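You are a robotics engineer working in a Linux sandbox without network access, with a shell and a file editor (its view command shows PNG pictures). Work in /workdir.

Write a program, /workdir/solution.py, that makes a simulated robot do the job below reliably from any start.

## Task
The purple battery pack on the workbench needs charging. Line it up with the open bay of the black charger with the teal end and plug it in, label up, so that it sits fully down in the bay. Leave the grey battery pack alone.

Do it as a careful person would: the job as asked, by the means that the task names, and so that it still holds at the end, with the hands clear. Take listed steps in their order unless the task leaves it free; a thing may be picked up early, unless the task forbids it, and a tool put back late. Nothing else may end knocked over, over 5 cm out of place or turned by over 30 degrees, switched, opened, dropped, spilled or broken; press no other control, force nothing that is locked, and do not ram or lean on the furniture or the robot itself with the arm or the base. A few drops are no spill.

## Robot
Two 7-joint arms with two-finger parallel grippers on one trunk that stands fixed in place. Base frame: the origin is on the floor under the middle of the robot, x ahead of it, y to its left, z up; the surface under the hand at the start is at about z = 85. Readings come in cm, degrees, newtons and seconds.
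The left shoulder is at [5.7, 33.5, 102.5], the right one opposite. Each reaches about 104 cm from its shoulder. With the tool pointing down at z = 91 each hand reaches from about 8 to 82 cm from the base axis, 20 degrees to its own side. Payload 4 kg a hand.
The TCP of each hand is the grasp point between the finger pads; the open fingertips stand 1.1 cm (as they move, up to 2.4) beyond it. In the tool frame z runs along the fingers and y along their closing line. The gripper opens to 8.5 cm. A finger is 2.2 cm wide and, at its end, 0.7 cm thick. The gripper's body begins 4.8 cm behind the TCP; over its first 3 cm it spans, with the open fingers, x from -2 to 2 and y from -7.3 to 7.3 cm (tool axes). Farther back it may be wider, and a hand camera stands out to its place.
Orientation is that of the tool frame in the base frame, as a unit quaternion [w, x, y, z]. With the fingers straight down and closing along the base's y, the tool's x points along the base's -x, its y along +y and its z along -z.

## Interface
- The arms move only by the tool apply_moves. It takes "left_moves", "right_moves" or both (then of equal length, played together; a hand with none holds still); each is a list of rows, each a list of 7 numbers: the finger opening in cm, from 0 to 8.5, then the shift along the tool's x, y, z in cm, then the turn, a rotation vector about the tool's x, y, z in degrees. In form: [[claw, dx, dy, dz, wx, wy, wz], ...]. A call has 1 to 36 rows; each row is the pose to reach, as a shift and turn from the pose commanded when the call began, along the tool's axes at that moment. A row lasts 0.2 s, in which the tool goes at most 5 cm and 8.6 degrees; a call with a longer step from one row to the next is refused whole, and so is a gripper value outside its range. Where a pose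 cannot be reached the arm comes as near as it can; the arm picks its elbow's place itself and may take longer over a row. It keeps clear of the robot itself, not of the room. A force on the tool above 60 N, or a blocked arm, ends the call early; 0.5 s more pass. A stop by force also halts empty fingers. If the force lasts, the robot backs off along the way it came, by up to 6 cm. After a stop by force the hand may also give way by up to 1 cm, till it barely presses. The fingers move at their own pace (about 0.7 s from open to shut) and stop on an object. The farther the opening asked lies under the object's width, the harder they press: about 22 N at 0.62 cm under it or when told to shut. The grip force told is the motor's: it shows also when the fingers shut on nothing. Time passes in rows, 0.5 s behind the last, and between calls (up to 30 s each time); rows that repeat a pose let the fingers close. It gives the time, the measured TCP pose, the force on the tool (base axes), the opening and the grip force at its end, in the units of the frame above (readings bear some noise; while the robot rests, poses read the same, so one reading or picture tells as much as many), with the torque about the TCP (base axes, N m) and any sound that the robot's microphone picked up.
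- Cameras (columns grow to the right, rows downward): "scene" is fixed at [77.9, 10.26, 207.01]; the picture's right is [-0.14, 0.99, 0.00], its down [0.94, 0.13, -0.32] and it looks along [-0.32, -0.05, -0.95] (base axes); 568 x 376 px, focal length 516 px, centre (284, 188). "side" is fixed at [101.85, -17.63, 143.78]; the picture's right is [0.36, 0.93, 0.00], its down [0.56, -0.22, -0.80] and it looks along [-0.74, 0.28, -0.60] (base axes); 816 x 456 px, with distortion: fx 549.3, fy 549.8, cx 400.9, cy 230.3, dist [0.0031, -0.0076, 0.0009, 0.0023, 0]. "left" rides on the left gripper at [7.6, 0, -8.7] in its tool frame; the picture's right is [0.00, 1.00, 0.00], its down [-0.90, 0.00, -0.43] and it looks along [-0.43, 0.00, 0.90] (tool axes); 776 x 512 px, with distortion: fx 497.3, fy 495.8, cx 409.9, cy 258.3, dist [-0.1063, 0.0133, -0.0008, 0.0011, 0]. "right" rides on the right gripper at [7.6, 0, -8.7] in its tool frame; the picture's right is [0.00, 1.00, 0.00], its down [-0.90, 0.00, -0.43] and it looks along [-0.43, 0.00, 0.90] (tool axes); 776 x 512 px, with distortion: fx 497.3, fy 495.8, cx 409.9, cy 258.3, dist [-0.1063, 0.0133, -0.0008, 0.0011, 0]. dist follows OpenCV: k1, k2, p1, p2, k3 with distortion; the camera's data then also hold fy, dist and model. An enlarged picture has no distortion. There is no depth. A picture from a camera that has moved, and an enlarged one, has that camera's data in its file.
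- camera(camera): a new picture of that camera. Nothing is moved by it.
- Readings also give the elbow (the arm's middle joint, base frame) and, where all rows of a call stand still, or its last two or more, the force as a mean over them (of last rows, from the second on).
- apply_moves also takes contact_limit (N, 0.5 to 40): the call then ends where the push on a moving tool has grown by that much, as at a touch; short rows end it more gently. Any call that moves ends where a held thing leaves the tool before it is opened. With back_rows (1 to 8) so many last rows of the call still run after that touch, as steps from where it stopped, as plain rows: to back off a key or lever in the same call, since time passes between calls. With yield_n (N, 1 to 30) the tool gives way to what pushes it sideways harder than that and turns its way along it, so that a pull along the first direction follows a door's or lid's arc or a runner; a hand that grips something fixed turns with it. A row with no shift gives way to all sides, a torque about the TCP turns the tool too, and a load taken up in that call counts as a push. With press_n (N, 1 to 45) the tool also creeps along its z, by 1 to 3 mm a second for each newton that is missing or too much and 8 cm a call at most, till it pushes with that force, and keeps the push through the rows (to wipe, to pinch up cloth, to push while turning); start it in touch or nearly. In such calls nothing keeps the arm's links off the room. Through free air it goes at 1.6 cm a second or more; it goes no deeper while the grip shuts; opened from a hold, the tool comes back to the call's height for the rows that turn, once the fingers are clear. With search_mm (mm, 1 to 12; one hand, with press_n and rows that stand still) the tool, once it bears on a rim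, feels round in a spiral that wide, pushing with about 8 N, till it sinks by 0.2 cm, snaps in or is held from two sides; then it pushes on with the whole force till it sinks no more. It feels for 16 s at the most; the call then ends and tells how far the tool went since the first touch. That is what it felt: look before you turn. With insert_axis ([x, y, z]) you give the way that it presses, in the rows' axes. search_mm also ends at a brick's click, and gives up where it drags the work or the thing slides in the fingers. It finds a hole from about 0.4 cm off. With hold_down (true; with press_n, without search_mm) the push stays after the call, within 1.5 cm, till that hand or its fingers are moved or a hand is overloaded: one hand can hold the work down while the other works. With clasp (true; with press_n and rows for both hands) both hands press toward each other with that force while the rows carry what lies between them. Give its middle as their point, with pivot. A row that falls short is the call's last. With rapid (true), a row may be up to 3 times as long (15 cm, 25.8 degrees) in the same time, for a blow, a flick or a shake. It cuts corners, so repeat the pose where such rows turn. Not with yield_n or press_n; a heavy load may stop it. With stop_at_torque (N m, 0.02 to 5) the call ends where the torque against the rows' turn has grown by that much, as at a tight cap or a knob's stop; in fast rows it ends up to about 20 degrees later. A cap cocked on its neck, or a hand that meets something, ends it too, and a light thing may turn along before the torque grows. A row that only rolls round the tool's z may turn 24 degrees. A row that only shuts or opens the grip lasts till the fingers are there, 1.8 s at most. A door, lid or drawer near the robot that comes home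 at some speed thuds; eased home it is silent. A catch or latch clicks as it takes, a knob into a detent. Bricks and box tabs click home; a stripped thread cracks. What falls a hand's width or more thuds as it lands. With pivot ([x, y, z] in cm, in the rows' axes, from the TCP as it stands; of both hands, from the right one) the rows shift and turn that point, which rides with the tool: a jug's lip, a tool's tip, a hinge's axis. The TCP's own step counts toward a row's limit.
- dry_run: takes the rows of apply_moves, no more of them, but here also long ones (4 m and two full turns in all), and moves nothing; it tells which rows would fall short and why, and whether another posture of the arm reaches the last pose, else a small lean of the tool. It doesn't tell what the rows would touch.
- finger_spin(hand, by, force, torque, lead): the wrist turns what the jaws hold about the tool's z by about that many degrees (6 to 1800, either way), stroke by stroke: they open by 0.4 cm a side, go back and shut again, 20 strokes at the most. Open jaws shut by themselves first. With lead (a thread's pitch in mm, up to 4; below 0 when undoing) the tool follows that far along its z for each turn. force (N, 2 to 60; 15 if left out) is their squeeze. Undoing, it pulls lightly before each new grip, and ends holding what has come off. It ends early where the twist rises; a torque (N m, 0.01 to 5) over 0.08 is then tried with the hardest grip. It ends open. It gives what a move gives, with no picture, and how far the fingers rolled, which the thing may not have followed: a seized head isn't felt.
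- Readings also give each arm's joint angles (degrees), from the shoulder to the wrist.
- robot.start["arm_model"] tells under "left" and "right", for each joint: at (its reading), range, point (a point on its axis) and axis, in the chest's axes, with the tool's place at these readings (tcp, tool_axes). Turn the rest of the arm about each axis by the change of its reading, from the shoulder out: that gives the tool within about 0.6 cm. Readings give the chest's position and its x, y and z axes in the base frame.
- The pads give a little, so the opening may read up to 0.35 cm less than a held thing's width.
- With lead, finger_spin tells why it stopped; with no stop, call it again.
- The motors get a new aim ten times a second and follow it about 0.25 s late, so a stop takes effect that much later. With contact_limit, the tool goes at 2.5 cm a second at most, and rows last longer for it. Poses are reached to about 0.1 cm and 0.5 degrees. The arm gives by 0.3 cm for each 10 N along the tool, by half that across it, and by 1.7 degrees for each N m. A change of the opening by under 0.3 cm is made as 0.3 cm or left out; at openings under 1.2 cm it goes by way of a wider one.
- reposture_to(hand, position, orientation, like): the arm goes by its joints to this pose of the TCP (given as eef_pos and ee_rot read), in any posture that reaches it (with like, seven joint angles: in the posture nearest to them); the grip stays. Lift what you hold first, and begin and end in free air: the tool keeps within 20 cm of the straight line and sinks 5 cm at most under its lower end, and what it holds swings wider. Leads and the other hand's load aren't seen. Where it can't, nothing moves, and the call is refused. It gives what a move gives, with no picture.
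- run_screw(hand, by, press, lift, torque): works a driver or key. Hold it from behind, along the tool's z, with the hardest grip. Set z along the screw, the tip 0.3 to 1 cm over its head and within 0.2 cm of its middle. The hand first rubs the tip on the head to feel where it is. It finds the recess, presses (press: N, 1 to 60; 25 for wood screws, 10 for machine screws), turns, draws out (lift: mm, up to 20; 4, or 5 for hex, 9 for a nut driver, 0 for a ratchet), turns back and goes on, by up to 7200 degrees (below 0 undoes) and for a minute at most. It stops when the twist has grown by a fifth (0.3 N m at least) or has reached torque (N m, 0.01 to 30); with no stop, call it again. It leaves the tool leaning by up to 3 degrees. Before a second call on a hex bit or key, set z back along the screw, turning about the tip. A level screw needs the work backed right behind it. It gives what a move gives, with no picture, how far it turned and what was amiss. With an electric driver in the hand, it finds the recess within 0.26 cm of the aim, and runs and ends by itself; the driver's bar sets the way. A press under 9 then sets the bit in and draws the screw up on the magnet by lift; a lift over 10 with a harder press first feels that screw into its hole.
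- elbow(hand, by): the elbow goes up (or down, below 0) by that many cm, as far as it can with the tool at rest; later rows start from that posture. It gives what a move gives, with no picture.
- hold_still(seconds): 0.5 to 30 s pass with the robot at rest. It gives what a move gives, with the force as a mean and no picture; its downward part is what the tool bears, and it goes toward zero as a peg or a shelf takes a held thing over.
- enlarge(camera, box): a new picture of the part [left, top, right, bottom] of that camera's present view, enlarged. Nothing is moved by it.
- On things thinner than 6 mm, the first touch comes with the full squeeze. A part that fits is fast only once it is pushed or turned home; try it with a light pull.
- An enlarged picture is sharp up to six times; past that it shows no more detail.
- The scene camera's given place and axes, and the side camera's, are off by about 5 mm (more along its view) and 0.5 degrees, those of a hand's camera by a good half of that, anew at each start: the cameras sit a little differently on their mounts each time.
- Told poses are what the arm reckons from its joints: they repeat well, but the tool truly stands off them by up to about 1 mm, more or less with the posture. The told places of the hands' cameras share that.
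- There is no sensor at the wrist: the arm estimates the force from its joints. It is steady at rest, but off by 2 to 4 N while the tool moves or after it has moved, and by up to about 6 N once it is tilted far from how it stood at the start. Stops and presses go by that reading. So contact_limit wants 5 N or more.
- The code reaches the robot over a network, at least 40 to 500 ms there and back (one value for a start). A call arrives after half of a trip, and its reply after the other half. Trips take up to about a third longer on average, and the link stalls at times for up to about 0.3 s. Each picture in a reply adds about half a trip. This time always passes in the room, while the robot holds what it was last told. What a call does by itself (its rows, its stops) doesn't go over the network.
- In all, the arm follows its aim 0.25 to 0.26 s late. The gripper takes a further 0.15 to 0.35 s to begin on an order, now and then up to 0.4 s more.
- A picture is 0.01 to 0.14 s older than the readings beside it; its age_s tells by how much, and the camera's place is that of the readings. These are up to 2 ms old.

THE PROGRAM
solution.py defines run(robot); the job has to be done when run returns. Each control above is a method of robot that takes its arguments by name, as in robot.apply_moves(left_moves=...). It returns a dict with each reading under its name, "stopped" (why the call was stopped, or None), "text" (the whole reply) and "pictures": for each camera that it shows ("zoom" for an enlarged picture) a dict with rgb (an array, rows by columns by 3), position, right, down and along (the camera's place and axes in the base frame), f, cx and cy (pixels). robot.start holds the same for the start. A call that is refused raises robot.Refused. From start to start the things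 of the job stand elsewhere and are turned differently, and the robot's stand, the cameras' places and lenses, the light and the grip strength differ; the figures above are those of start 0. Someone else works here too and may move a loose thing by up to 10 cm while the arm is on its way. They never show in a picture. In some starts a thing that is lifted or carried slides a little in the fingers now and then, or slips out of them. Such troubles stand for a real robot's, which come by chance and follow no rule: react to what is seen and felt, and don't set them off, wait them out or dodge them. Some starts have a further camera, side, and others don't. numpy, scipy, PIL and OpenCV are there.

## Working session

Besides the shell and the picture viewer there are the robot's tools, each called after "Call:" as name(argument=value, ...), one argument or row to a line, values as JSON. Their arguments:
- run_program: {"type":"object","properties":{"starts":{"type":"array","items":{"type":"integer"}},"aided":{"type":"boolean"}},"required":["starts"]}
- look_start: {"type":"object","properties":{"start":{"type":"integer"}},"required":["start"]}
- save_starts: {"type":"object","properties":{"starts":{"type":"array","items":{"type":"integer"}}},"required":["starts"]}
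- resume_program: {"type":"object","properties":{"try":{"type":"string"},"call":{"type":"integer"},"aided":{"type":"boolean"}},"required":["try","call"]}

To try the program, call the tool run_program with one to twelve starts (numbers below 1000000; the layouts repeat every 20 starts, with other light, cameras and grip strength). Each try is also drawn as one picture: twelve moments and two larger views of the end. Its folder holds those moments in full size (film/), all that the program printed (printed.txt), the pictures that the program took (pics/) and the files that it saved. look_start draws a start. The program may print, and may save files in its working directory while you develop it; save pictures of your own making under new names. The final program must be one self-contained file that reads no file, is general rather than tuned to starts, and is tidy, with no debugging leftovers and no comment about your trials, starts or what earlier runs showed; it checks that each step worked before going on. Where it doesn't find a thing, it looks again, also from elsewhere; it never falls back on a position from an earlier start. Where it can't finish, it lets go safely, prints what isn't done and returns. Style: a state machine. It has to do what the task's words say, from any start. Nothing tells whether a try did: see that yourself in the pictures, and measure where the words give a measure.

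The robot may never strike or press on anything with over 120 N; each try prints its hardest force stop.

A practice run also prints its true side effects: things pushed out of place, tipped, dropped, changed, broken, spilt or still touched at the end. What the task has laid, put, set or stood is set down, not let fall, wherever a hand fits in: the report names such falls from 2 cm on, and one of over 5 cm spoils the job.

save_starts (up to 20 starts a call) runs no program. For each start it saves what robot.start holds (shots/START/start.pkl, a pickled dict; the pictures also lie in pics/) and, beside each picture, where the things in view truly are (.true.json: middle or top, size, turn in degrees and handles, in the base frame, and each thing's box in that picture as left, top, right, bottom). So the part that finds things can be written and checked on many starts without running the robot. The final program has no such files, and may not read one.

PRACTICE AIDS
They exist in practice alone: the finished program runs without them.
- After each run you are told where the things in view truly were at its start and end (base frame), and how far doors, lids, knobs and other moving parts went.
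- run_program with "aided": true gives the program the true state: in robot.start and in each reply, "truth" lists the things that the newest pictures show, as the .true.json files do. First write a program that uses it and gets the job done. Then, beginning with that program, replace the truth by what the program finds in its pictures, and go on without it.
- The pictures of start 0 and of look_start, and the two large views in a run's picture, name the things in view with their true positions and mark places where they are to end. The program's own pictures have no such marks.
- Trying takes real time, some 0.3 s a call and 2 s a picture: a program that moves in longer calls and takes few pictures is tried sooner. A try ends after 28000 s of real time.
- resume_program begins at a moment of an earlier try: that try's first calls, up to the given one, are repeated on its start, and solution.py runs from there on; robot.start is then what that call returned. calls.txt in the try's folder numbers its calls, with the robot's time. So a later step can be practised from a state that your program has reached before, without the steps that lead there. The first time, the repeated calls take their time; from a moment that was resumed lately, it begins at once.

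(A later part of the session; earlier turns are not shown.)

```bash
cd /workdir && cut -c1-200 runs/008_start131/debug.txt
```

```text
State: survey
    2.1 right  [35.98, -34.04, 120.53] -34.9 8.52 [1.5, 0.6, -0.5] [-43.4, 0.0, -40.5, 77.3, -0.1, 102.6, 147.9] E [5.2, -33.2, 144.61] None []
    4.4 left  [36.02, 33.98, 120.54] 35.0 8.52 [1.9, -1.6, 0.0] [-15.1, -0.5, -12.7, 77.8, -0.1, 102.7, 147.3] E [5.4, 33.4, 144.6] None []
    pack [65.55  0.23 90.77] [ -0.   -0.  104.1] charger [54.66 -1.69 90.84] [0.  0.  0.3]
State: plan
    grip right 180 10 1.8
State: sight_charger
    8.4 right  [47.89, -1.66, 113.17] -35.0 8.52 [0.1, -0.2, 1.2] [18.6, 36.1, -45.2, 48.3, 25.5, 103.2, 93.5] E [29.39, -25.92, 136.71] None []
    10.2 right elbow 2.0 [47.94, -1.7, 113.24] -34.9 8.52 [-0.6, 0.4, 0.0] [26.6, 32.3, -23.0, 48.7, 12.3, 100.9, 101.1] E [26.2, -23.5, 138.19] None []
    12.3 right  [55.42, -1.61, 102.2] -0.0 8.52 [1.5, -1.4, 0.7] [20.7, 43.2, -28.9, 51.4, 19.2, 89.4, 137.1] E [32.9, -23.49, 133.39] None []
    charger [55.05 -3.12 90.57] [0.  0.1 0.2]
    16.7 right  [54.7, -1.75, 102.28] -89.8 8.52 [2.4, 0.8, -0.4] [27.8, 39.5, -10.6, 54.4, 6.6, 86.5, 53.7] E [29.78, -21.0, 134.99] None []
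    20.6 right  [53.84, -1.73, 102.28] -179.4 8.52 [2.7, -3.9, -0.1] [37.0, 37.7, 8.3, 57.1, -4.8, 85.5, -29.5] E [26.9, -17.9, 135.7] None []
    charger [55.44 -2.9  90.53] [-0.  -0.   0.3]
    error [0.11 0.16 0.11]
State: plan
    grip right 180 0 -1.8
State: approach
    23.8 right  [53.59, -2.46, 102.44] -127.8 8.52 [0.9, -1.7, 0.1] [30.8, 36.8, -3.6, 58.5, 2.0, 84.6, 18.4] E [27.92, -20.59, 136.21] None []
    26.5 right  [53.26, -2.94, 102.42] -76.0 8.52 [1.7, -0.3, 1.1] [25.9, 36.8, -13.6, 59.5, 8.3, 84.6, 66.3] E [28.79, -22.61, 136.3] None []
    28.2 right  [61.73, -1.89, 97.18] -76.1 8.52 [1.9, -0.5, 0.5] [25.1, 51.1, -12.3, 41.4, 9.7, 88.2, 70.7] E [35.79, -19.6, 129.01] None []
    31.2 right  [66.18, -1.52, 94.22] -75.6 8.52 [2.1, 0.5, 0.1] [25.1, 61.3, -11.7, 25.1, 9.9, 94.3, 74.4] E [39.6, -17.9, 122.8] None []
    pack [66.2  -1.12 90.38] [  0.    0.  104.1]
    room 3.65
State: grasp
    34.8 right  [66.3, -1.48, 89.2] -75.6 8.52 [2.8, -0.8, 1.6] [24.6, 61.5, -11.6, 33.9, 10.3, 85.2, 73.3] E [39.78, -18.09, 122.7] None []
    between [66.25 -1.11 90.42] [  0.1  -0.1 104.1]
    37.3 right  [66.32, -1.5, 89.23] -76.1 6.6 [1.6, -0.9, -0.1] [24.6, 61.5, -11.5, 33.8, 10.2, 85.3, 72.9] E [39.78, -18.09, 122.7] None []
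State: lift
    held [66.33 -1.11 90.41] [  0.3  -0.  103.8] in grip [-0.04 -0.1  -0.01] [ 0.2 -0.2 -0.1]
    39.5 right  [66.3, -1.47, 96.77] -75.9 3.31 [0.0, -3.0, -0.8] [25.8, 61.4, -11.3, 20.0, 10.1, 98.6, 74.4] E [39.51, -17.5, 122.7] stopped in row 6 (right hand): the held thing left the tool; the c
State: recover
    40.7 right  [66.3, -1.5, 98.74] -75.9 0.0 [2.0, -2.2, 0.6] [26.4, 63.1, -10.9, 12.5, 10.1, 104.2, 75.2] E [39.79, -16.8, 121.61] None []
    43.2 right  [66.3, -1.5, 98.75] -75.9 8.47 [2.1, -2.2, 0.6] [26.4, 63.1, -10.9, 12.4, 10.2, 104.2, 75.2] E [39.79, -16.8, 121.61] None []
State: relocate
    pack [66.11 -1.27 90.41] [ 0.2 -0.1 99.1]
    seat [17.66  1.68 -3.09] [ 0.   0.  98.7]
State: plan
    grip right 180 0 -1.8
State: approach
    48.1 right  [66.19, -1.69, 94.25] -80.9 8.47 [0.0, 0.2, 0.0] [25.2, 60.4, -10.8, 27.0, 9.6, 93.0, 69.0] E [39.3, -17.9, 123.4] None []
    pack [66.13 -1.26 90.38] [-0.1 -0.  99.1]
    room 3.55
State: grasp
    51.8 right  [66.1, -1.69, 89.15] -80.9 8.47 [0.5, -0.8, 1.3] [24.4, 61.1, -11.1, 34.8, 9.5, 84.8, 68.4] E [39.7, -18.3, 122.89] None []
    between [66.14 -1.25 90.42] [-0.  0. 99.]
    54.0 right  [66.11, -1.68, 89.19] -80.9 6.6 [0.6, -1.0, 1.5] [24.4, 61.0, -11.1, 34.9, 9.5, 84.8, 68.4] E [39.69, -18.3, 123.0] None []
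State: lift
    held [66.12 -1.26 90.42] [ 0.1 -0.  99.1] in grip [ 0.   -0.07  0.03] [-0.1  0.2 -0. ]
    57.0 right  [66.12, -1.67, 96.93] -80.9 0.0 [0.8, -1.4, -0.1] [25.7, 61.5, -10.8, 19.4, 9.4, 99.5, 69.8] E [39.5, -17.49, 122.6] stopped in row 6 (right hand): the held thing left the tool; the co
State: recover
    58.1 right  [66.13, -1.59, 98.98] -80.9 0.0 [1.0, -2.9, -0.6] [26.5, 63.7, -10.4, 10.6, 9.4, 105.9, 70.6] E [40.0, -16.7, 121.2] None []
    60.4 right  [66.12, -1.61, 98.96] -80.9 8.52 [1.0, -2.8, -0.6] [26.5, 63.7, -10.4, 10.5, 9.4, 106.0, 70.6] E [40.0, -16.7, 121.2] None []
State: relocate
    pack [68.44 -0.86 90.4 ] [  0.1  -0.  103.5]
    seat [19.98  2.07 -3.1 ] [  0.    0.  103.2]
State: plan
    grip right 180 20 1.4
State: approach
    65.6 right  [68.52, -1.3, 94.44] -76.5 8.52 [-0.6, -0.7, 0.4] [14.2, 62.9, -20.6, 25.8, -1.3, 89.3, 80.1] E [42.41, -24.41, 121.79] None []
    pack [68.45 -0.88 90.43] [ -0.1   0.1 103.5]
    room 5.9
State: grasp
    69.0 right  [68.55, -1.28, 89.39] -76.5 8.52 [1.0, 1.2, 1.9] [13.1, 63.7, -20.7, 33.8, -1.1, 81.0, 81.5] E [42.8, -25.01, 121.3] None []
    between [68.49 -0.87 90.43] [ -0.   -0.1 103.5]
    71.6 right  [68.53, -1.29, 89.43] -76.4 6.6 [2.3, 1.0, 1.3] [13.1, 63.6, -20.7, 33.8, -1.1, 81.1, 81.6] E [42.8, -25.1, 121.41] None []
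State: lift
    held [68.51 -0.86 90.43] [  0.   -0.1 103.6] in grip [ 0.   -0.08  0.02] [-0.  -0.3 -0. ]
    74.0 right  [68.56, -1.3, 96.5] -76.5 0.0 [0.1, -1.0, 1.8] [14.6, 63.2, -20.7, 21.4, -1.5, 93.2, 79.6] E [42.38, -24.1, 121.69] stopped in row 5 (right hand): the held thing left the tool; the com
State: recover
    75.1 right  [68.49, -1.27, 98.5] -76.5 0.0 [0.1, -1.3, -0.2] [15.6, 64.0, -20.5, 15.5, -1.5, 98.0, 78.9] E [42.51, -23.4, 121.1] None []
    77.5 right  [68.5, -1.27, 98.5] -76.5 8.52 [0.1, -1.4, -0.2] [15.6, 64.0, -20.5, 15.5, -1.5, 98.0, 78.9] E [42.51, -23.4, 121.1] None []
State: relocate
    pack [68.61 -0.82 90.43] [  0.1   0.4 103.6]
    seat [20.16  2.12 -3.07] [  0.    0.  103.3]
State: plan
    grip right 180 20 2.5
State: approach
    82.2 right  [68.72, -1.27, 94.45] -76.5 8.52 [2.5, -1.7, 2.0] [14.1, 63.3, -20.7, 25.1, -1.5, 89.6, 80.3] E [42.5, -24.41, 121.59] None []
    pack [68.57 -0.82 90.42] [  0.4   0.  103.5]
    room 6.02
State: grasp
    85.6 right  [68.7, -1.27, 89.41] -76.6 8.52 [2.0, -0.8, 1.6] [13.3, 64.4, -20.6, 32.1, -1.2, 82.2, 81.5] E [43.0, -24.9, 120.92] None []
    between [68.6  -0.8  90.44] [  0.3  -0.1 103.6]
    87.9 right  [68.7, -1.3, 89.4] -76.5 6.6 [1.4, 0.1, 0.6] [13.3, 64.1, -20.5, 32.6, -1.1, 81.9, 81.4] E [42.9, -24.91, 120.99] None []
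State: lift
    held [68.67 -0.75 90.45] [  0.2  -0.1 103.5] in grip [ 0.12 -0.1   0.08] [ 0.1 -0.4  0.1]
    90.2 right  [68.72, -1.28, 97.04] -76.6 6.6 [0.3, -1.9, -2.3] [15.7, 64.5, -20.1, 17.0, -1.2, 96.3, 79.2] E [42.59, -23.3, 120.78] None []
    held [68.66 -0.75 98.07] [  0.   -0.1 103.5] in grip [ 0.1  -0.06  0.06] [-0.  -0.4  0.1]
State: carry
    92.4 right  [60.31, -1.34, 97.1] -76.6 6.6 [-0.1, 0.7, -2.4] [11.4, 47.2, -22.6, 55.0, -2.8, 75.6, 77.5] E [36.19, -27.48, 131.29] None []
    held [60.26 -0.78 98.1 ] [ -0.1  -0.  103.6] in grip [ 0.13 -0.08  0.02] [-0.1 -0.4  0.2]
    95.5 right  [54.11, -2.15, 97.14] -127.9 6.6 [3.5, -0.3, -4.4] [23.0, 27.5, -7.8, 88.4, -5.6, 46.4, 25.8] E [24.0, -25.89, 139.79] None []
    held [54.59 -1.75 98.16] [ 0.2 -0.1 52.2] in grip [ 0.19 -0.12  0.05] [-0.1 -0.5  0.1]
    98.6 right  [47.81, -2.87, 97.12] -180.0 6.6 [2.0, -0.1, -4.4] [55.6, 22.5, 16.7, 97.0, 8.9, 46.7, -46.2] E [15.6, -19.88, 141.32] None []
    held [48.54 -3.02 98.12] [ 0.  -0.1  0.1] in grip [ 0.3  -0.15  0.03] [ 0.  -0.5  0.1]
State: align
    held [48.54 -3.02 98.11] [ 0.2 -0.1  0.2] in grip [ 0.3  -0.15  0.02] [ 0.2 -0.4  0.2]
    off [0.05 0.02 1.71] 0.3 charger [55.27 -3.01 90.5 ] [0.  0.1 0.3]
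    100.9 right  [47.79, -2.94, 95.44] -179.9 6.6 [3.2, 0.7, -4.0] [55.5, 23.8, 16.6, 98.3, 8.9, 44.5, -46.6] E [16.2, -19.2, 140.93] None []
    held [48.46 -3.02 96.41] [-0.   0.2  0.2] in grip [ 0.25 -0.09 -0.01] [ 0.3 -0.4  0.1]
    off [-0.02  0.02  0.04] 0.2 charger [55.26 -3.01 90.47] [0.  0.1 0.3]
State: insert
    104.1 right  [47.84, -2.94, 92.49] -179.5 6.6 [0.7, -0.5, -4.1] [55.0, 25.9, 16.3, 101.4, 8.9, 39.0, -46.9] E [17.11, -18.1, 140.2] stopped in row 10 (right hand): the force on the tool changed by
    held [48.55 -3.06 93.49] [ 0.5 -0.   0.6] in grip [ 0.28 -0.13  0.02] [ 0.5 -0.4  0.1]
    off [ 0.06 -0.02  0.02] [ 0.5 -0.   0.2]
    106.9 right  [47.89, -2.91, 92.48] -179.5 6.6 [-0.9, -2.7, 9.5] [55.2, 26.0, 16.5, 101.5, 9.1, 38.6, -47.2] E [17.11, -18.1, 140.2] None []
State: release
    109.2 right  [47.88, -2.93, 92.49] -179.5 8.52 [0.9, -1.3, -0.2] [55.2, 25.9, 16.5, 101.5, 9.1, 38.6, -47.2] E [17.11, -18.1, 140.2] None []
    110.9 right  [47.83, -2.96, 96.64] -179.5 8.52 [0.4, -0.1, -2.3] [55.3, 22.8, 16.3, 97.4, 9.2, 46.1, -46.1] E [15.8, -19.78, 141.19] None []
State: verify
    112.6 right  [47.05, -3.08, 102.94] -179.7 8.52 [2.0, -0.7, 1.6] [42.3, 28.3, 11.0, 72.3, -5.4, 80.0, -31.4] E [21.2, -19.9, 139.5] None []
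    pack [48.59 -3.03 93.5 ] [-0.5  0.2  0.6]
    114.7 right  [54.78, -3.22, 102.85] -179.7 8.52 [0.4, -1.5, 0.5] [36.2, 37.9, 11.1, 55.7, -6.9, 87.1, -26.7] E [27.29, -18.1, 135.6] None []
    charger [55.25 -3.01 90.53] [ 0.  -0.   0.3]
    seat [ 0.12  0.01 -0.03] [0.  0.  0.3]
State: finish
    117.1 right  [48.42, -3.0, 113.05] -179.8 8.52 [-0.3, -2.8, -0.1] [40.4, 29.3, 10.9, 52.0, -5.2, 98.6, -31.5] E [22.1, -20.0, 139.1] None []
    120.4 right  [42.14, -18.46, 116.75] -107.5 8.52 [0.0, -0.2, -0.3] [21.7, 10.7, 0.1, 72.3, -0.1, 97.1, 50.9] E [13.41, -30.62, 143.81] None []
    123.7 right  [36.04, -34.04, 120.4] -35.0 8.52 [1.5, -1.1, 0.5] [3.8, -1.0, 6.4, 78.5, -0.4, 102.5, 147.5] E [5.31, -33.6, 144.57] None []
```

Call:
run_program(
  starts=[200,201,203,205,206,207,208,212,213,215,217,218],
)

```text
start 200: the program ran to its end; ended at 220 s after 121 calls; force stops 0; side effects: none; picture: runs/009_start200/film.png
truly, at the start (base frame, cm): purple battery pack middle [63.6, -0.2, 87.7], turned 4.0 degrees; charger bay top [48.0, 2.0, 88.0], turned 90.0 degrees; battery charger plug middle [35.2, 11.0, 97.0], turned 90.0 degrees; battery charger cord middle [38.2, 8.3, 87.4]; disc sander plug middle [35.2, 37.0, 97.0], turned 90.0 degrees; disc sander middle [63.5, 31.7, 97.6], turned 90.0 degrees; battery charger middle [50.0, 2.0, 87.7], turned 90.0 degrees; sanding disc middle [65.9, 31.0, 99.5], turned to -0.0 degrees (shut 0.0, open 360.0); disc sander cord middle [40.0, 34.8, 87.2]; oil jug middle [51.0, -18.0, 90.5], turned -180.0 degrees; new deal batten middle [40.0, -27.0, 86.7], turned 90.0 degrees; beeswax block middle [58.0, -10.0, 86.1], turned 90.0 degrees; hand brush middle [65.5, -24.9, 88.9], turned 90.0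 degrees; stirring stick middle [76.0, 11.5, 85.2], turned 90.0 degrees; oil pot middle [54.0, -33.0, 87.5], turned 90.0 degrees
truly, at the end (base frame, cm): purple battery pack middle [48.1, 2.0, 90.8], turned 90.0 degrees; charger bay top [48.1, 2.0, 88.0], turned 90.0 degrees; disc sander plug middle [35.2, 37.0, 97.0], turned 90.0 degrees; battery charger plug middle [35.2, 11.0, 97.0], turned 90.0 degrees; disc sander cord middle [40.0, 34.8, 87.2]; new deal batten middle [40.0, -27.0, 86.7], turned 90.0 degrees; disc sander middle [63.5, 31.7, 97.6], turned 90.0 degrees; sanding disc middle [65.9, 31.0, 99.5], turned to -0.0 degrees (shut 0.0, open 360.0); oil jug middle [51.0, -18.0, 90.5], turned -180.0 degrees; oil pot middle [54.0, -33.0, 87.5], turned 90.0 degrees; battery charger cord middle [38.2, 8.3, 87.4]; rough pine board middle [50.0, -55.0, 85.9], turned 90.0 degrees; hand brush middle [65.5, -24.9, 88.9], turned 90.0 degrees
truly, parts that move: sanding disc turns from 0 (shut) to 360 (open) degrees: -0 at the start, -0 to -0 on the way, -0 at the end; moisture meter key slides from 0 (shut) to 2 (open) mm: -0 at the start, -0 to -0 on the way, -0 at the end
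The pack slipped out of the fingers.
The pack slipped out of the fingers.
The pack slipped out of the fingers.
The pack slipped out of the fingers.
The pack slipped out of the fingers.
The pack slipped out of the fingers.
The pack slipped out of the fingers.
The purple pack sits fully down in the charger, label up, its arrow to the teal end.

start 201: the program ran to its end; ended at 66 s after 38 calls; force stops 0; side effects: none; picture: runs/009_start201/film.png
truly, at the start (base frame, cm): purple battery pack middle [67.0, -0.7, 87.7], turned -1.0 degrees; charger bay top [48.0, -3.0, 88.0], turned 90.0 degrees; battery charger plug middle [35.2, 6.0, 97.0], turned 90.0 degrees; disc sander plug middle [35.2, 32.0, 97.0], turned 90.0 degrees; battery charger cord middle [38.2, 3.2, 87.4]; oil jug middle [51.0, -23.0, 90.5], turned -180.0 degrees; disc sander cord middle [40.1, 29.8, 87.2]; battery charger middle [50.0, -3.0, 87.7], turned 90.0 degrees; disc sander middle [63.5, 26.6, 97.6], turned 90.0 degrees; new deal batten middle [40.0, -32.0, 86.7], turned 90.0 degrees; sanding disc middle [66.0, 26.0, 99.5], turned to -0.0 degrees (shut 0.0, open 360.0); beeswax block middle [58.0, -15.0, 86.1], turned 90.0 degrees; hand brush middle [65.5, -30.0, 88.9], turned 90.0 degrees; oil pot middle [54.0, -38.0, 87.5], turned 90.0 degrees
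truly, at the end (base frame, cm): purple battery pack middle [48.2, -3.0, 90.8], turned 90.0 degrees; charger bay top [48.1, -3.0, 88.0], turned 90.0 degrees; disc sander plug middle [35.2, 32.0, 97.0], turned 90.0 degrees; disc sander cord middle [40.1, 29.8, 87.2]; new deal batten middle [40.0, -32.0, 86.7], turned 90.0 degrees; oil jug middle [51.0, -23.0, 90.5], turned -180.0 degrees; disc sander middle [63.5, 26.6, 97.6], turned 90.0 degrees; battery charger plug middle [35.2, 6.0, 97.0], turned 90.0 degrees; sanding disc middle [66.0, 26.0, 99.5], turned to -0.0 degrees (shut 0.0, open 360.0); oil pot middle [54.0, -38.0, 87.5], turned 90.0 degrees; hand brush middle [65.5, -30.0, 88.9], turned 90.0 degrees; beeswax block middle [58.0, -15.0, 86.1], turned 90.0 degrees
truly, parts that move: sanding disc turns from 0 (shut) to 360 (open) degrees: -0 at the start, -0 to -0 on the way, -0 at the end; moisture meter key slides from 0 (shut) to 2 (open) mm: -0 at the start, -0 to -0 on the way, -0 at the end
The purple pack sits fully down in the charger, label up, its arrow to the teal end.

start 203: the program ran to its end; ended at 109 s after 62 calls; force stops 0; side effects: none; picture: runs/009_start203/film.png
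truly, at the start (base frame, cm): purple battery pack middle [63.0, 1.4, 87.7], turned 37.0 degrees; charger bay top [43.0, 2.0, 88.0], turned 90.0 degrees; oil jug middle [46.0, -18.0, 90.5], turned -180.0 degrees; battery charger plug middle [30.2, 11.0, 97.0], turned 90.0 degrees; beeswax block middle [53.0, -10.0, 86.1], turned 90.0 degrees; hand brush middle [60.5, -24.9, 88.9], turned 90.0 degrees; battery charger middle [45.0, 2.0, 87.7], turned 90.0 degrees; new deal batten middle [35.0, -27.0, 86.7], turned 90.0 degrees; sanding disc middle [60.9, 31.0, 99.5], turned to -0.0 degrees (shut 0.0, open 360.0); disc sander middle [58.5, 31.7, 97.6], turned 90.0 degrees; oil pot middle [49.0, -33.0, 87.5], turned 90.0 degrees; disc sander plug middle [30.2, 37.0, 97.0], turned 90.0 degrees; battery charger cord middle [33.2, 8.3, 87.4]; scouring sponge middle [68.0, -10.0, 86.6]; disc sander cord middle [35.0, 34.8, 87.2]; paint brush middle [69.0, -26.0, 85.8], turned 90.0 degrees
truly, at the end (base frame, cm): purple battery pack middle [43.1, 2.0, 90.8], turned 90.0 degrees; charger bay top [43.1, 2.0, 88.0], turned 90.0 degrees; disc sander plug middle [30.2, 37.0, 97.0], turned 90.0 degrees; disc sander middle [58.5, 31.7, 97.6], turned 90.0 degrees; sanding disc middle [60.9, 31.0, 99.5], turned to -0.0 degrees (shut 0.0, open 360.0); battery charger plug middle [30.2, 11.0, 97.0], turned 90.0 degrees; disc sander cord middle [35.0, 34.8, 87.2]; new deal batten middle [35.0, -27.0, 86.7], turned 90.0 degrees; oil jug middle [46.0, -18.0, 90.5], turned -180.0 degrees; oil pot middle [49.0, -33.0, 87.5], turned 90.0 degrees; hand brush middle [60.5, -24.9, 88.9], turned 90.0 degrees; rough pine board middle [45.0, -55.0, 85.9], turned 90.0 degrees; battery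 charger cord middle [33.2, 8.3, 87.4]
truly, parts that move: sanding disc turns from 0 (shut) to 360 (open) degrees: -0 at the start, -0 to -0 on the way, -0 at the end; moisture meter key slides from 0 (shut) to 2 (open) mm: -0 at the start, -0 to -0 on the way, -0 at the end
The pack slipped out of the fingers.
The pack slipped out of the fingers.
The purple pack sits fully down in the charger, label up, its arrow to the teal end.

start 205: the program ran to its end; ended at 70 s after 44 calls; force stops 0; side effects: none; picture: runs/009_start205/film.png
truly, at the start (base frame, cm): purple battery pack middle [66.5, -0.5, 87.7], turned -30.0 degrees; charger bay top [48.1, -3.0, 88.0], turned 90.0 degrees; battery charger plug middle [35.2, 6.0, 97.0], turned 90.0 degrees; disc sander plug middle [35.2, 32.0, 97.0], turned 90.0 degrees; disc sander middle [63.5, 26.7, 97.6], turned 90.0 degrees; sanding disc middle [65.9, 26.0, 99.5], turned to -0.0 degrees (shut 0.0, open 360.0); disc sander cord middle [40.0, 29.8, 87.2]; battery charger cord middle [38.2, 3.3, 87.4]; battery charger middle [50.0, -3.0, 87.7], turned 90.0 degrees; oil jug middle [51.0, -23.0, 90.5], turned -180.0 degrees; new deal batten middle [40.0, -32.0, 86.7], turned 90.0 degrees; beeswax block middle [58.0, -15.0, 86.1], turned 90.0 degrees; hand brush middle [65.5, -29.9, 88.9], turned 90.0 degrees; oil pot middle [54.0, -38.0, 87.5], turned 90.0 degrees; stirring stick middle [76.0, 6.5, 85.2], turned 90.0 degrees
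truly, at the end (base frame, cm): purple battery pack middle [64.7, -3.3, 88.3], turned 168.0 degrees; charger bay top [48.1, -3.0, 88.0], turned 90.0 degrees; disc sander plug middle [35.2, 32.0, 97.0], turned 90.0 degrees; disc sander cord middle [40.0, 29.8, 87.2]; new deal batten middle [40.0, -32.0, 86.7], turned 90.0 degrees; oil jug middle [51.0, -23.0, 90.5], turned -180.0 degrees; disc sander middle [63.5, 26.7, 97.6], turned 90.0 degrees; battery charger plug middle [35.2, 6.0, 97.0], turned 90.0 degrees; sanding disc middle [65.9, 26.0, 99.5], turned to -0.0 degrees (shut 0.0, open 360.0); oil pot middle [54.0, -38.0, 87.5], turned 90.0 degrees; hand brush middle [65.5, -29.9, 88.9], turned 90.0 degrees
truly, parts that move: sanding disc turns from 0 (shut) to 360 (open) degrees: -0 at the start, -0 to -0 on the way, -0 at the end; moisture meter key slides from 0 (shut) to 2 (open) mm: -0 at the start, -0 to -0 on the way, -0 at the end
The pack slipped out of the fingers.
Not done: the purple pack is not seated in the charger.

start 206: the program ran to its end; ended at 91 s after 50 calls; force stops 0; side effects: none; picture: runs/009_start206/film.png
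truly, at the start (base frame, cm): purple battery pack middle [61.5, 8.0, 87.7], turned -89.0 degrees; charger bay top [48.1, -3.0, 88.0], turned 90.0 degrees; disc sander plug middle [35.2, 32.0, 97.0], turned 90.0 degrees; battery charger plug middle [35.2, 6.0, 97.0], turned 90.0 degrees; disc sander cord middle [40.0, 29.8, 87.2]; disc sander middle [63.5, 26.7, 97.6], turned 90.0 degrees; sanding disc middle [65.9, 26.0, 99.5], turned to -0.0 degrees (shut 0.0, open 360.0); oil jug middle [51.0, -23.0, 90.5], turned -180.0 degrees; battery charger cord middle [38.2, 3.3, 87.4]; battery charger middle [50.0, -3.0, 87.7], turned 90.0 degrees; new deal batten middle [40.0, -32.0, 86.7], turned 90.0 degrees; beeswax block middle [58.0, -15.0, 86.1], turned 90.0 degrees; hand brush middle [65.5, -29.9, 88.9], turned 90.0 degrees; oil pot middle [54.0, -38.0, 87.5], turned 90.0 degrees
truly, at the end (base frame, cm): purple battery pack middle [48.1, -3.0, 90.8], turned 90.0 degrees; charger bay top [48.1, -3.0, 88.0], turned 90.0 degrees; disc sander plug middle [35.2, 32.0, 97.0], turned 90.0 degrees; disc sander cord middle [40.0, 29.8, 87.2]; new deal batten middle [40.0, -32.0, 86.7], turned 90.0 degrees; oil jug middle [51.0, -23.0, 90.5], turned -180.0 degrees; disc sander middle [63.5, 26.7, 97.6], turned 90.0 degrees; battery charger plug middle [35.2, 6.0, 97.0], turned 90.0 degrees; sanding disc middle [65.9, 26.0, 99.5], turned to -0.0 degrees (shut 0.0, open 360.0); oil pot middle [54.0, -38.0, 87.5], turned 90.0 degrees; hand brush middle [65.5, -29.9, 88.9], turned 90.0 degrees
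truly, parts that move: sanding disc turns from 0 (shut) to 360 (open) degrees: -0 at the start, -0 to -0 on the way, -0 at the end
The purple pack sits fully down in the charger, label up, its arrow to the teal end.

start 207: the program ran to its end; ended at 87 s after 43 calls; force stops 0; side effects: none; picture: runs/009_start207/film.png
truly, at the start (base frame, cm): purple battery pack middle [62.7, -0.4, 87.7], turned -63.0 degrees; charger bay top [43.0, 2.0, 88.0], turned 90.0 degrees; battery charger plug middle [30.2, 11.0, 97.0], turned 90.0 degrees; battery charger cord middle [33.2, 8.2, 87.4]; oil jug middle [46.0, -18.0, 90.5], turned -180.0 degrees; disc sander plug middle [30.2, 37.0, 97.0], turned 90.0 degrees; battery charger middle [45.0, 2.0, 87.7], turned 90.0 degrees; disc sander middle [58.5, 31.6, 97.6], turned 90.0 degrees; new deal batten middle [35.0, -27.0, 86.7], turned 90.0 degrees; sanding disc middle [61.0, 31.0, 99.5], turned to -0.0 degrees (shut 0.0, open 360.0); disc sander cord middle [35.1, 34.8, 87.2]; beeswax block middle [53.0, -10.0, 86.1], turned 90.0 degrees; hand brush middle [60.5, -25.0, 88.9], turned 90.0 degrees; oil pot middle [49.0, -33.0, 87.5], turned 90.0 degrees
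truly, at the end (base frame, cm): purple battery pack middle [43.2, 1.9, 90.8], turned 90.0 degrees; charger bay top [43.1, 2.0, 88.0], turned 90.0 degrees; disc sander plug middle [30.2, 37.0, 97.0], turned 90.0 degrees; disc sander middle [58.5, 31.6, 97.6], turned 90.0 degrees; sanding disc middle [61.0, 31.0, 99.5], turned to -0.0 degrees (shut 0.0, open 360.0); battery charger plug middle [30.2, 11.0, 97.0], turned 90.0 degrees; disc sander cord middle [35.1, 34.8, 87.2]; new deal batten middle [35.0, -27.0, 86.7], turned 90.0 degrees; oil jug middle [46.0, -18.0, 90.5], turned -180.0 degrees; oil pot middle [49.0, -33.0, 87.5], turned 90.0 degrees; hand brush middle [60.5, -25.0, 88.9], turned 90.0 degrees; rough pine board middle [45.0, -55.0, 85.9], turned 90.0 degrees; battery charger cord middle [33.2, 8.2, 87.4]
truly, parts that move: sanding disc turns from 0 (shut) to 360 (open) degrees: -0 at the start, -0 to -0 on the way, -0 at the end; moisture meter key slides from 0 (shut) to 2 (open) mm: -0 at the start, -0 to -0 on the way, -0 at the end
The purple pack sits fully down in the charger, label up, its arrow to the teal end.

start 208: the program ran to its end; ended at 103 s after 56 calls; force stops 0; side effects: none; picture: runs/009_start208/film.png
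truly, at the start (base frame, cm): purple battery pack middle [62.6, -2.9, 87.7], turned 94.0 degrees; charger bay top [43.1, -3.0, 88.0], turned 90.0 degrees; battery charger plug middle [30.2, 6.0, 97.0], turned 90.0 degrees; disc sander plug middle [30.2, 32.0, 97.0], turned 90.0 degrees; oil jug middle [46.0, -23.0, 90.5], turned -180.0 degrees; battery charger cord middle [33.2, 3.3, 87.4]; disc sander middle [58.5, 26.7, 97.6], turned 90.0 degrees; sanding disc middle [60.9, 26.0, 99.5], turned to -0.0 degrees (shut 0.0, open 360.0); disc sander cord middle [35.0, 29.8, 87.2]; new deal batten middle [35.0, -32.0, 86.7], turned 90.0 degrees; battery charger middle [45.0, -3.0, 87.7], turned 90.0 degrees; beeswax block middle [53.0, -15.0, 86.1], turned 90.0 degrees; hand brush middle [60.5, -29.9, 88.9], turned 90.0 degrees; oil pot middle [49.0, -38.0, 87.5], turned 90.0 degrees
truly, at the end (base frame, cm): purple battery pack middle [43.1, -2.9, 90.8], turned 90.0 degrees; charger bay top [43.1, -3.0, 88.0], turned 90.0 degrees; disc sander plug middle [30.2, 32.0, 97.0], turned 90.0 degrees; disc sander middle [58.5, 26.7, 97.6], turned 90.0 degrees; sanding disc middle [60.9, 26.0, 99.5], turned to -0.0 degrees (shut 0.0, open 360.0); disc sander cord middle [35.0, 29.8, 87.2]; oil jug middle [46.0, -23.0, 90.5], turned -180.0 degrees; new deal batten middle [35.0, -32.0, 86.7], turned 90.0 degrees; oil pot middle [49.0, -38.0, 87.5], turned 90.0 degrees; battery charger plug middle [30.2, 6.0, 97.0], turned 90.0 degrees; hand brush middle [60.5, -29.9, 88.9], turned 90.0 degrees; beeswax block middle [53.0, -15.0, 86.1], turned 90.0 degrees; rough pine board middle [45.0, -60.0, 85.9], turned 90.0 degrees
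truly, parts that move: sanding disc turns from 0 (shut) to 360 (open) degrees: -0 at the start, -0 to -0 on the way, -0 at the end; moisture meter key slides from 0 (shut) to 2 (open) mm: -0 at the start, -0 to -0 on the way, -0 at the end
The purple pack sits fully down in the charger, label up, its arrow to the teal end.

start 212: the program ran to its end; ended at 71 s after 43 calls; force stops 0; side effects: none; picture: runs/009_start212/film.png
truly, at the start (base frame, cm): purple battery pack middle [65.9, -3.8, 87.7], turned -48.0 degrees; charger bay top [48.0, -3.0, 88.0], turned 90.0 degrees; battery charger plug middle [35.2, 6.0, 97.0], turned 90.0 degrees; disc sander plug middle [35.2, 32.0, 97.0], turned 90.0 degrees; disc sander middle [63.5, 26.6, 97.6], turned 90.0 degrees; disc sander cord middle [40.1, 29.8, 87.2]; sanding disc middle [66.0, 26.0, 99.5], turned to -0.0 degrees (shut 0.0, open 360.0); battery charger cord middle [38.2, 3.2, 87.4]; oil jug middle [51.0, -23.0, 90.5], turned -180.0 degrees; battery charger middle [50.0, -3.0, 87.7], turned 90.0 degrees; new deal batten middle [40.0, -32.0, 86.7], turned 90.0 degrees; beeswax block middle [58.0, -15.0, 86.1], turned 90.0 degrees; hand brush middle [65.5, -30.0, 88.9], turned 90.0 degrees; oil pot middle [54.0, -38.0, 87.5], turned 90.0 degrees
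truly, at the end (base frame, cm): purple battery pack middle [48.1, -3.0, 90.8], turned 90.0 degrees; charger bay top [48.1, -3.0, 88.0], turned 90.0 degrees; disc sander plug middle [35.2, 32.0, 97.0], turned 90.0 degrees; disc sander cord middle [40.1, 29.8, 87.2]; new deal batten middle [40.0, -32.0, 86.7], turned 90.0 degrees; oil jug middle [51.0, -23.0, 90.5], turned -180.0 degrees; disc sander middle [63.5, 26.6, 97.6], turned 90.0 degrees; battery charger plug middle [35.2, 6.0, 97.0], turned 90.0 degrees; sanding disc middle [66.0, 26.0, 99.5], turned to -0.0 degrees (shut 0.0, open 360.0); oil pot middle [54.0, -38.0, 87.5], turned 90.0 degrees; hand brush middle [65.5, -30.0, 88.9], turned 90.0 degrees; beeswax block middle [58.0, -15.0, 86.1], turned 90.0 degrees
truly, parts that move: sanding disc turns from 0 (shut) to 360 (open) degrees: -0 at the start, -0 to -0 on the way, -0 at the end; moisture meter key slides from 0 (shut) to 2 (open) mm: -0 at the start, -0 to -0 on the way, -0 at the end
The purple pack sits fully down in the charger, label up, its arrow to the teal end.

start 213: the program ran to its end; ended at 70 s after 41 calls; force stops 0; side effects: none; picture: runs/009_start213/film.png
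truly, at the start (base frame, cm): purple battery pack middle [64.0, -1.3, 87.7], turned 176.0 degrees; charger bay top [48.0, -3.0, 88.0], turned 90.0 degrees; battery charger plug middle [35.2, 6.0, 97.0], turned 90.0 degrees; oil jug middle [51.0, -23.0, 90.5], turned -180.0 degrees; disc sander plug middle [35.2, 32.0, 97.0], turned 90.0 degrees; battery charger cord middle [38.2, 3.2, 87.4]; disc sander middle [63.5, 26.6, 97.6], turned 90.0 degrees; new deal batten middle [40.0, -32.0, 86.7], turned 90.0 degrees; sanding disc middle [66.0, 26.0, 99.5], turned to -0.0 degrees (shut 0.0, open 360.0); battery charger middle [50.0, -3.0, 87.7], turned 90.0 degrees; disc sander cord middle [40.1, 29.8, 87.2]; beeswax block middle [58.0, -15.0, 86.1], turned 90.0 degrees; hand brush middle [65.5, -30.0, 88.9], turned 90.0 degrees; oil pot middle [54.0, -38.0, 87.5], turned 90.0 degrees; scouring sponge middle [73.0, -15.0, 86.6]; stirring stick middle [76.0, 6.5, 85.2], turned 90.0 degrees
truly, at the end (base frame, cm): purple battery pack middle [48.1, -3.0, 90.8], turned 90.0 degrees; charger bay top [48.1, -3.0, 88.0], turned 90.0 degrees; disc sander plug middle [35.2, 32.0, 97.0], turned 90.0 degrees; disc sander cord middle [40.1, 29.8, 87.2]; new deal batten middle [40.0, -32.0, 86.7], turned 90.0 degrees; oil jug middle [51.0, -23.0, 90.5], turned -180.0 degrees; disc sander middle [63.5, 26.6, 97.6], turned 90.0 degrees; battery charger plug middle [35.2, 6.0, 97.0], turned 90.0 degrees; sanding disc middle [66.0, 26.0, 99.5], turned to -0.0 degrees (shut 0.0, open 360.0); oil pot middle [54.0, -38.0, 87.5], turned 90.0 degrees; hand brush middle [65.5, -30.0, 88.9], turned 90.0 degrees; beeswax block middle [58.0, -15.0, 86.1], turned 90.0 degrees
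truly, parts that move: sanding disc turns from 0 (shut) to 360 (open) degrees: -0 at the start, -0 to -0 on the way, -0 at the end
The purple pack sits fully down in the charger, label up, its arrow to the teal end.

start 215: the program ran to its end; ended at 78 s after 46 calls; force stops 0; side effects: none; picture: runs/009_start215/film.png
truly, at the start (base frame, cm): purple battery pack middle [65.4, -8.0, 87.7], turned 9.0 degrees; charger bay top [48.0, -8.0, 88.0], turned 90.0 degrees; battery charger plug middle [35.2, 1.0, 97.0], turned 90.0 degrees; oil jug middle [51.0, -28.0, 90.5], turned -180.0 degrees; disc sander plug middle [35.2, 27.0, 97.0], turned 90.0 degrees; new deal batten middle [40.0, -37.0, 86.7], turned 90.0 degrees; battery charger cord middle [38.2, -1.8, 87.4]; battery charger middle [50.0, -8.0, 87.7], turned 90.0 degrees; beeswax block middle [58.0, -20.0, 86.1], turned 90.0 degrees; disc sander cord middle [40.1, 24.8, 87.2]; hand brush middle [65.5, -35.0, 88.9], turned 90.0 degrees; disc sander middle [63.5, 21.6, 97.6], turned 90.0 degrees; oil pot middle [54.0, -43.0, 87.5], turned 90.0 degrees; sanding disc middle [66.0, 21.0, 99.5], turned to -0.0 degrees (shut 0.0, open 360.0); scouring sponge middle [73.0, -20.0, 86.6]; paint brush middle [74.0, -36.0, 85.8], turned 90.0 degrees
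truly, at the end (base frame, cm): purple battery pack middle [48.2, -8.0, 90.8], turned 90.0 degrees; charger bay top [48.1, -8.0, 88.0], turned 90.0 degrees; disc sander plug middle [35.2, 27.0, 97.0], turned 90.0 degrees; new deal batten middle [40.0, -37.0, 86.7], turned 90.0 degrees; oil jug middle [51.0, -28.0, 90.5], turned -180.0 degrees; disc sander cord middle [40.1, 24.8, 87.2]; disc sander middle [63.5, 21.6, 97.6], turned 90.0 degrees; sanding disc middle [66.0, 21.0, 99.5], turned to -0.0 degrees (shut 0.0, open 360.0); oil pot middle [54.0, -43.0, 87.5], turned 90.0 degrees; battery charger plug middle [35.2, 1.0, 97.0], turned 90.0 degrees; hand brush middle [65.5, -35.0, 88.9], turned 90.0 degrees; beeswax block middle [58.0, -20.0, 86.1], turned 90.0 degrees; battery charger middle [50.0, -8.0, 87.7], turned 90.0 degrees
truly, parts that move: sanding disc turns from 0 (shut) to 360 (open) degrees: -0 at the start, -0 to -0 on the way, -0 at the end
The purple pack sits fully down in the charger, label up, its arrow to the teal end.

start 217: the program ran to its end; ended at 75 s after 41 calls; force stops 0; side effects: none; picture: runs/009_start217/film.png
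truly, at the start (base frame, cm): purple battery pack middle [65.8, 1.0, 87.7], turned 133.0 degrees; charger bay top [48.0, 2.0, 88.0], turned 90.0 degrees; battery charger plug middle [35.2, 11.0, 97.0], turned 90.0 degrees; oil jug middle [51.0, -18.0, 90.5], turned -180.0 degrees; new deal batten middle [40.0, -27.0, 86.7], turned 90.0 degrees; battery charger cord middle [38.2, 8.3, 87.4]; disc sander plug middle [35.2, 37.0, 97.0], turned 90.0 degrees; disc sander middle [63.5, 31.7, 97.6], turned 90.0 degrees; battery charger middle [50.0, 2.0, 87.7], turned 90.0 degrees; sanding disc middle [65.9, 31.0, 99.5], turned to -0.0 degrees (shut 0.0, open 360.0); oil pot middle [54.0, -33.0, 87.5], turned 90.0 degrees; disc sander cord middle [40.0, 34.8, 87.2]; hand brush middle [65.5, -24.9, 88.9], turned 90.0 degrees; beeswax block middle [58.0, -10.0, 86.1], turned 90.0 degrees; scouring sponge middle [73.0, -10.0, 86.6]; paint brush middle [74.0, -26.0, 85.8], turned 90.0 degrees
truly, at the end (base frame, cm): purple battery pack middle [48.2, 2.0, 90.8], turned 90.0 degrees; charger bay top [48.1, 2.0, 88.0], turned 90.0 degrees; disc sander plug middle [35.2, 37.0, 97.0], turned 90.0 degrees; battery charger plug middle [35.2, 11.0, 97.0], turned 90.0 degrees; disc sander cord middle [40.0, 34.8, 87.2]; new deal batten middle [40.0, -27.0, 86.7], turned 90.0 degrees; disc sander middle [63.5, 31.7, 97.6], turned 90.0 degrees; sanding disc middle [65.9, 31.0, 99.5], turned to -0.0 degrees (shut 0.0, open 360.0); oil jug middle [51.0, -18.0, 90.5], turned -180.0 degrees; oil pot middle [54.0, -33.0, 87.5], turned 90.0 degrees; battery charger cord middle [38.2, 8.3, 87.4]; rough pine board middle [50.0, -55.0, 85.9], turned 90.0 degrees; hand brush middle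 [65.5, -24.9, 88.9], turned 90.0 degrees
truly, parts that move: sanding disc turns from 0 (shut) to 360 (open) degrees: -0 at the start, -0 to -0 on the way, -0 at the end
The purple pack sits fully down in the charger, label up, its arrow to the teal end.

start 218: the program ran to its end; ended at 81 s after 46 calls; force stops 0; side effects: none; picture: runs/009_start218/film.png
truly, at the start (base frame, cm): purple battery pack middle [62.3, -2.9, 87.7], turned -77.0 degrees; charger bay top [43.1, -3.0, 88.0], turned 90.0 degrees; battery charger plug middle [30.2, 6.0, 97.0], turned 90.0 degrees; oil jug middle [46.0, -23.0, 90.5], turned -180.0 degrees; disc sander plug middle [30.2, 32.0, 97.0], turned 90.0 degrees; battery charger cord middle [33.2, 3.3, 87.4]; new deal batten middle [35.0, -32.0, 86.7], turned 90.0 degrees; battery charger middle [45.0, -3.0, 87.7], turned 90.0 degrees; disc sander middle [58.5, 26.7, 97.6], turned 90.0 degrees; hand brush middle [60.5, -29.9, 88.9], turned 90.0 degrees; beeswax block middle [53.0, -15.0, 86.1], turned 90.0 degrees; sanding disc middle [60.9, 26.0, 99.5], turned to -0.0 degrees (shut 0.0, open 360.0); disc sander cord middle [35.0, 29.8, 87.2]; oil pot middle [49.0, -38.0, 87.5], turned 90.0 degrees; scouring sponge middle [68.0, -15.0, 86.6]; paint brush middle [69.0, -31.0, 85.8], turned 90.0 degrees
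truly, at the end (base frame, cm): purple battery pack middle [43.1, -3.1, 90.8], turned 90.0 degrees; charger bay top [43.1, -3.0, 88.0], turned 90.0 degrees; disc sander plug middle [30.2, 32.0, 97.0], turned 90.0 degrees; disc sander middle [58.5, 26.7, 97.6], turned 90.0 degrees; sanding disc middle [60.9, 26.0, 99.5], turned to -0.0 degrees (shut 0.0, open 360.0); disc sander cord middle [35.0, 29.8, 87.2]; oil jug middle [46.0, -23.0, 90.5], turned -180.0 degrees; new deal batten middle [35.0, -32.0, 86.7], turned 90.0 degrees; oil pot middle [49.0, -38.0, 87.5], turned 90.0 degrees; battery charger plug middle [30.2, 6.0, 97.0], turned 90.0 degrees; hand brush middle [60.5, -29.9, 88.9], turned 90.0 degrees; beeswax block middle [53.0, -15.0, 86.1], turned 90.0 degrees; rough pine board middle [45.0, -60.0, 85.9], turned 90.0 degrees
truly, parts that move: sanding disc turns from 0 (shut) to 360 (open) degrees: -0 at the start, -0 to -0 on the way, -0 at the end; moisture meter key slides from 0 (shut) to 2 (open) mm: -0 at the start, -0 to -0 on the way, -0 at the end
The purple pack sits fully down in the charger, label up, its arrow to the teal end.
```

```bash
cd /workdir && cat > dev/summ.py <<'E'
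import sys,glob,re,numpy as np
for d in sorted(glob.glob(f'runs/{sys.argv[1]}_start*'),key=lambda d:int(d.split('start')[1])):
    t=open(d+'/debug.txt').read()
    st=[s[:5] for s in re.findall(r'State: (\w+)',t)]
    seq=' '.join(st).replace('surve plan sight plan','~').replace('grasp lift carry align inser relea verif finis','OK').replace('grasp lift recov reloc plan','SLIP').replace('appro','a')
    grips=[g for g in re.findall(r'grip (\w+ \d+ \d+) [-\d]',t)]
    cx=float(re.findall(r'charger \[ ?([\d.]+)',t)[-1])
    head=[]
    for m in re.finditer(r' E \[([-\d.]+), ([-\d.]+), ([-\d.]+)\]',t):
        x,y,z=map(float,m.groups()); ex,ez=x-5.8,z-102.5
        if ex>15: head.append(((cx-26.2-5.8)*ez-2*ex)/np.hypot(ex,ez)-6.3)
    notes=set(re.findall(r'(blocked|leant|out of reach|None in grip|between None|pack None|charger None\n(?=    [\d]|State: surv)|reposture|push )',t))
    sl=[float(x) for x in re.findall(r'in grip \[ ?[-\d.]+ +[-\d.]+ +([-\d.]+)',t)]
    print(d.split('start')[1],seq,'|',grips[-1],'| head %.1f'%min(head),'slide %.1f'%min(sl or [0]),re.findall(r'error (\[.*\])',t)[-1:],(re.findall(r'seat (.*)',t) or [''])[-1],notes or '')
E
python dev/summ.py 009
```

```text
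200 ~ a SLIP a SLIP a SLIP a SLIP a SLIP a SLIP a SLIP a OK | right 0 10 | head 2.9 slide -0.1 ['[ 0.14 -0.12  0.18]'] [ 0.05  0.04 -0.  ] [0.  0.  0.3] {'charger None\n'}
201 ~ a OK | left 180 10 | head 4.6 slide -0.1 ['[0.09 0.   0.8 ]'] [ 0.07 -0.01  0.01] [0.  0.  0.2] 
203 ~ a SLIP a SLIP a OK | left 180 0 | head 3.6 slide -0.7 ['[ 0.14 -0.01 -0.1 ]'] [-0.03  0.04 -0.05] [ 0.   0.  -0.3] 
205 ~ a grasp lift carry recov reloc surve give_ repor | right 0 10 | head 6.7 slide -0.7 ['[-0.03 -0.02 -0.72]']  {'pack None'}
206 ~ a plan a OK | left 180 0 | head 7.6 slide -0.7 ['[ 0.1  -0.24  0.37]'] [ 0.07 -0.02 -0.06] [0.  0.  0.2] 
207 ~ a OK | left 180 0 | head 3.0 slide -0.1 ['[-0.01 -0.13  0.46]'] [ 0.08 -0.03 -0.03] [0.  0.  0.1] 
208 ~ a reloc ~ a OK | right 180 10 | head 4.6 slide -0.0 ['[0.01 0.   0.  ]'] [ 0.09  0.09 -0.02] [0. 0. 0.] {'pack None'}
212 ~ a plan a OK | right 0 10 | head 5.9 slide -0.1 ['[-0.07 -0.24 -0.47]'] [ 0.07 -0.   -0.04] [ 0.   0.  -0.4] {'charger None\n'}
213 ~ a OK | left 0 0 | head 4.6 slide -0.1 ['[ 0.08  0.27 -0.13]'] [ 0.05 -0.04  0.01] [0.  0.  0.1] {'charger None\n'}
215 ~ a plan a OK | right 0 10 | head 3.1 slide -0.1 ['[-0.    0.02  0.04]'] [ 0.09 -0.04 -0.05] [0.  0.  0.2] {'charger None\n'}
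217 ~ a OK | left 180 0 | head 4.3 slide -0.0 ['[-0.25 -0.12  0.38]'] [ 0.11 -0.09 -0.01] [ 0.  0. -0.] 
218 ~ a plan a OK | right 0 10 | head 4.6 slide -1.1 ['[ 0.42 -0.1  -0.4 ]'] [ 0.03 -0.1  -0.02] [ 0.   0.  -0.2] {'charger None\n'}
```

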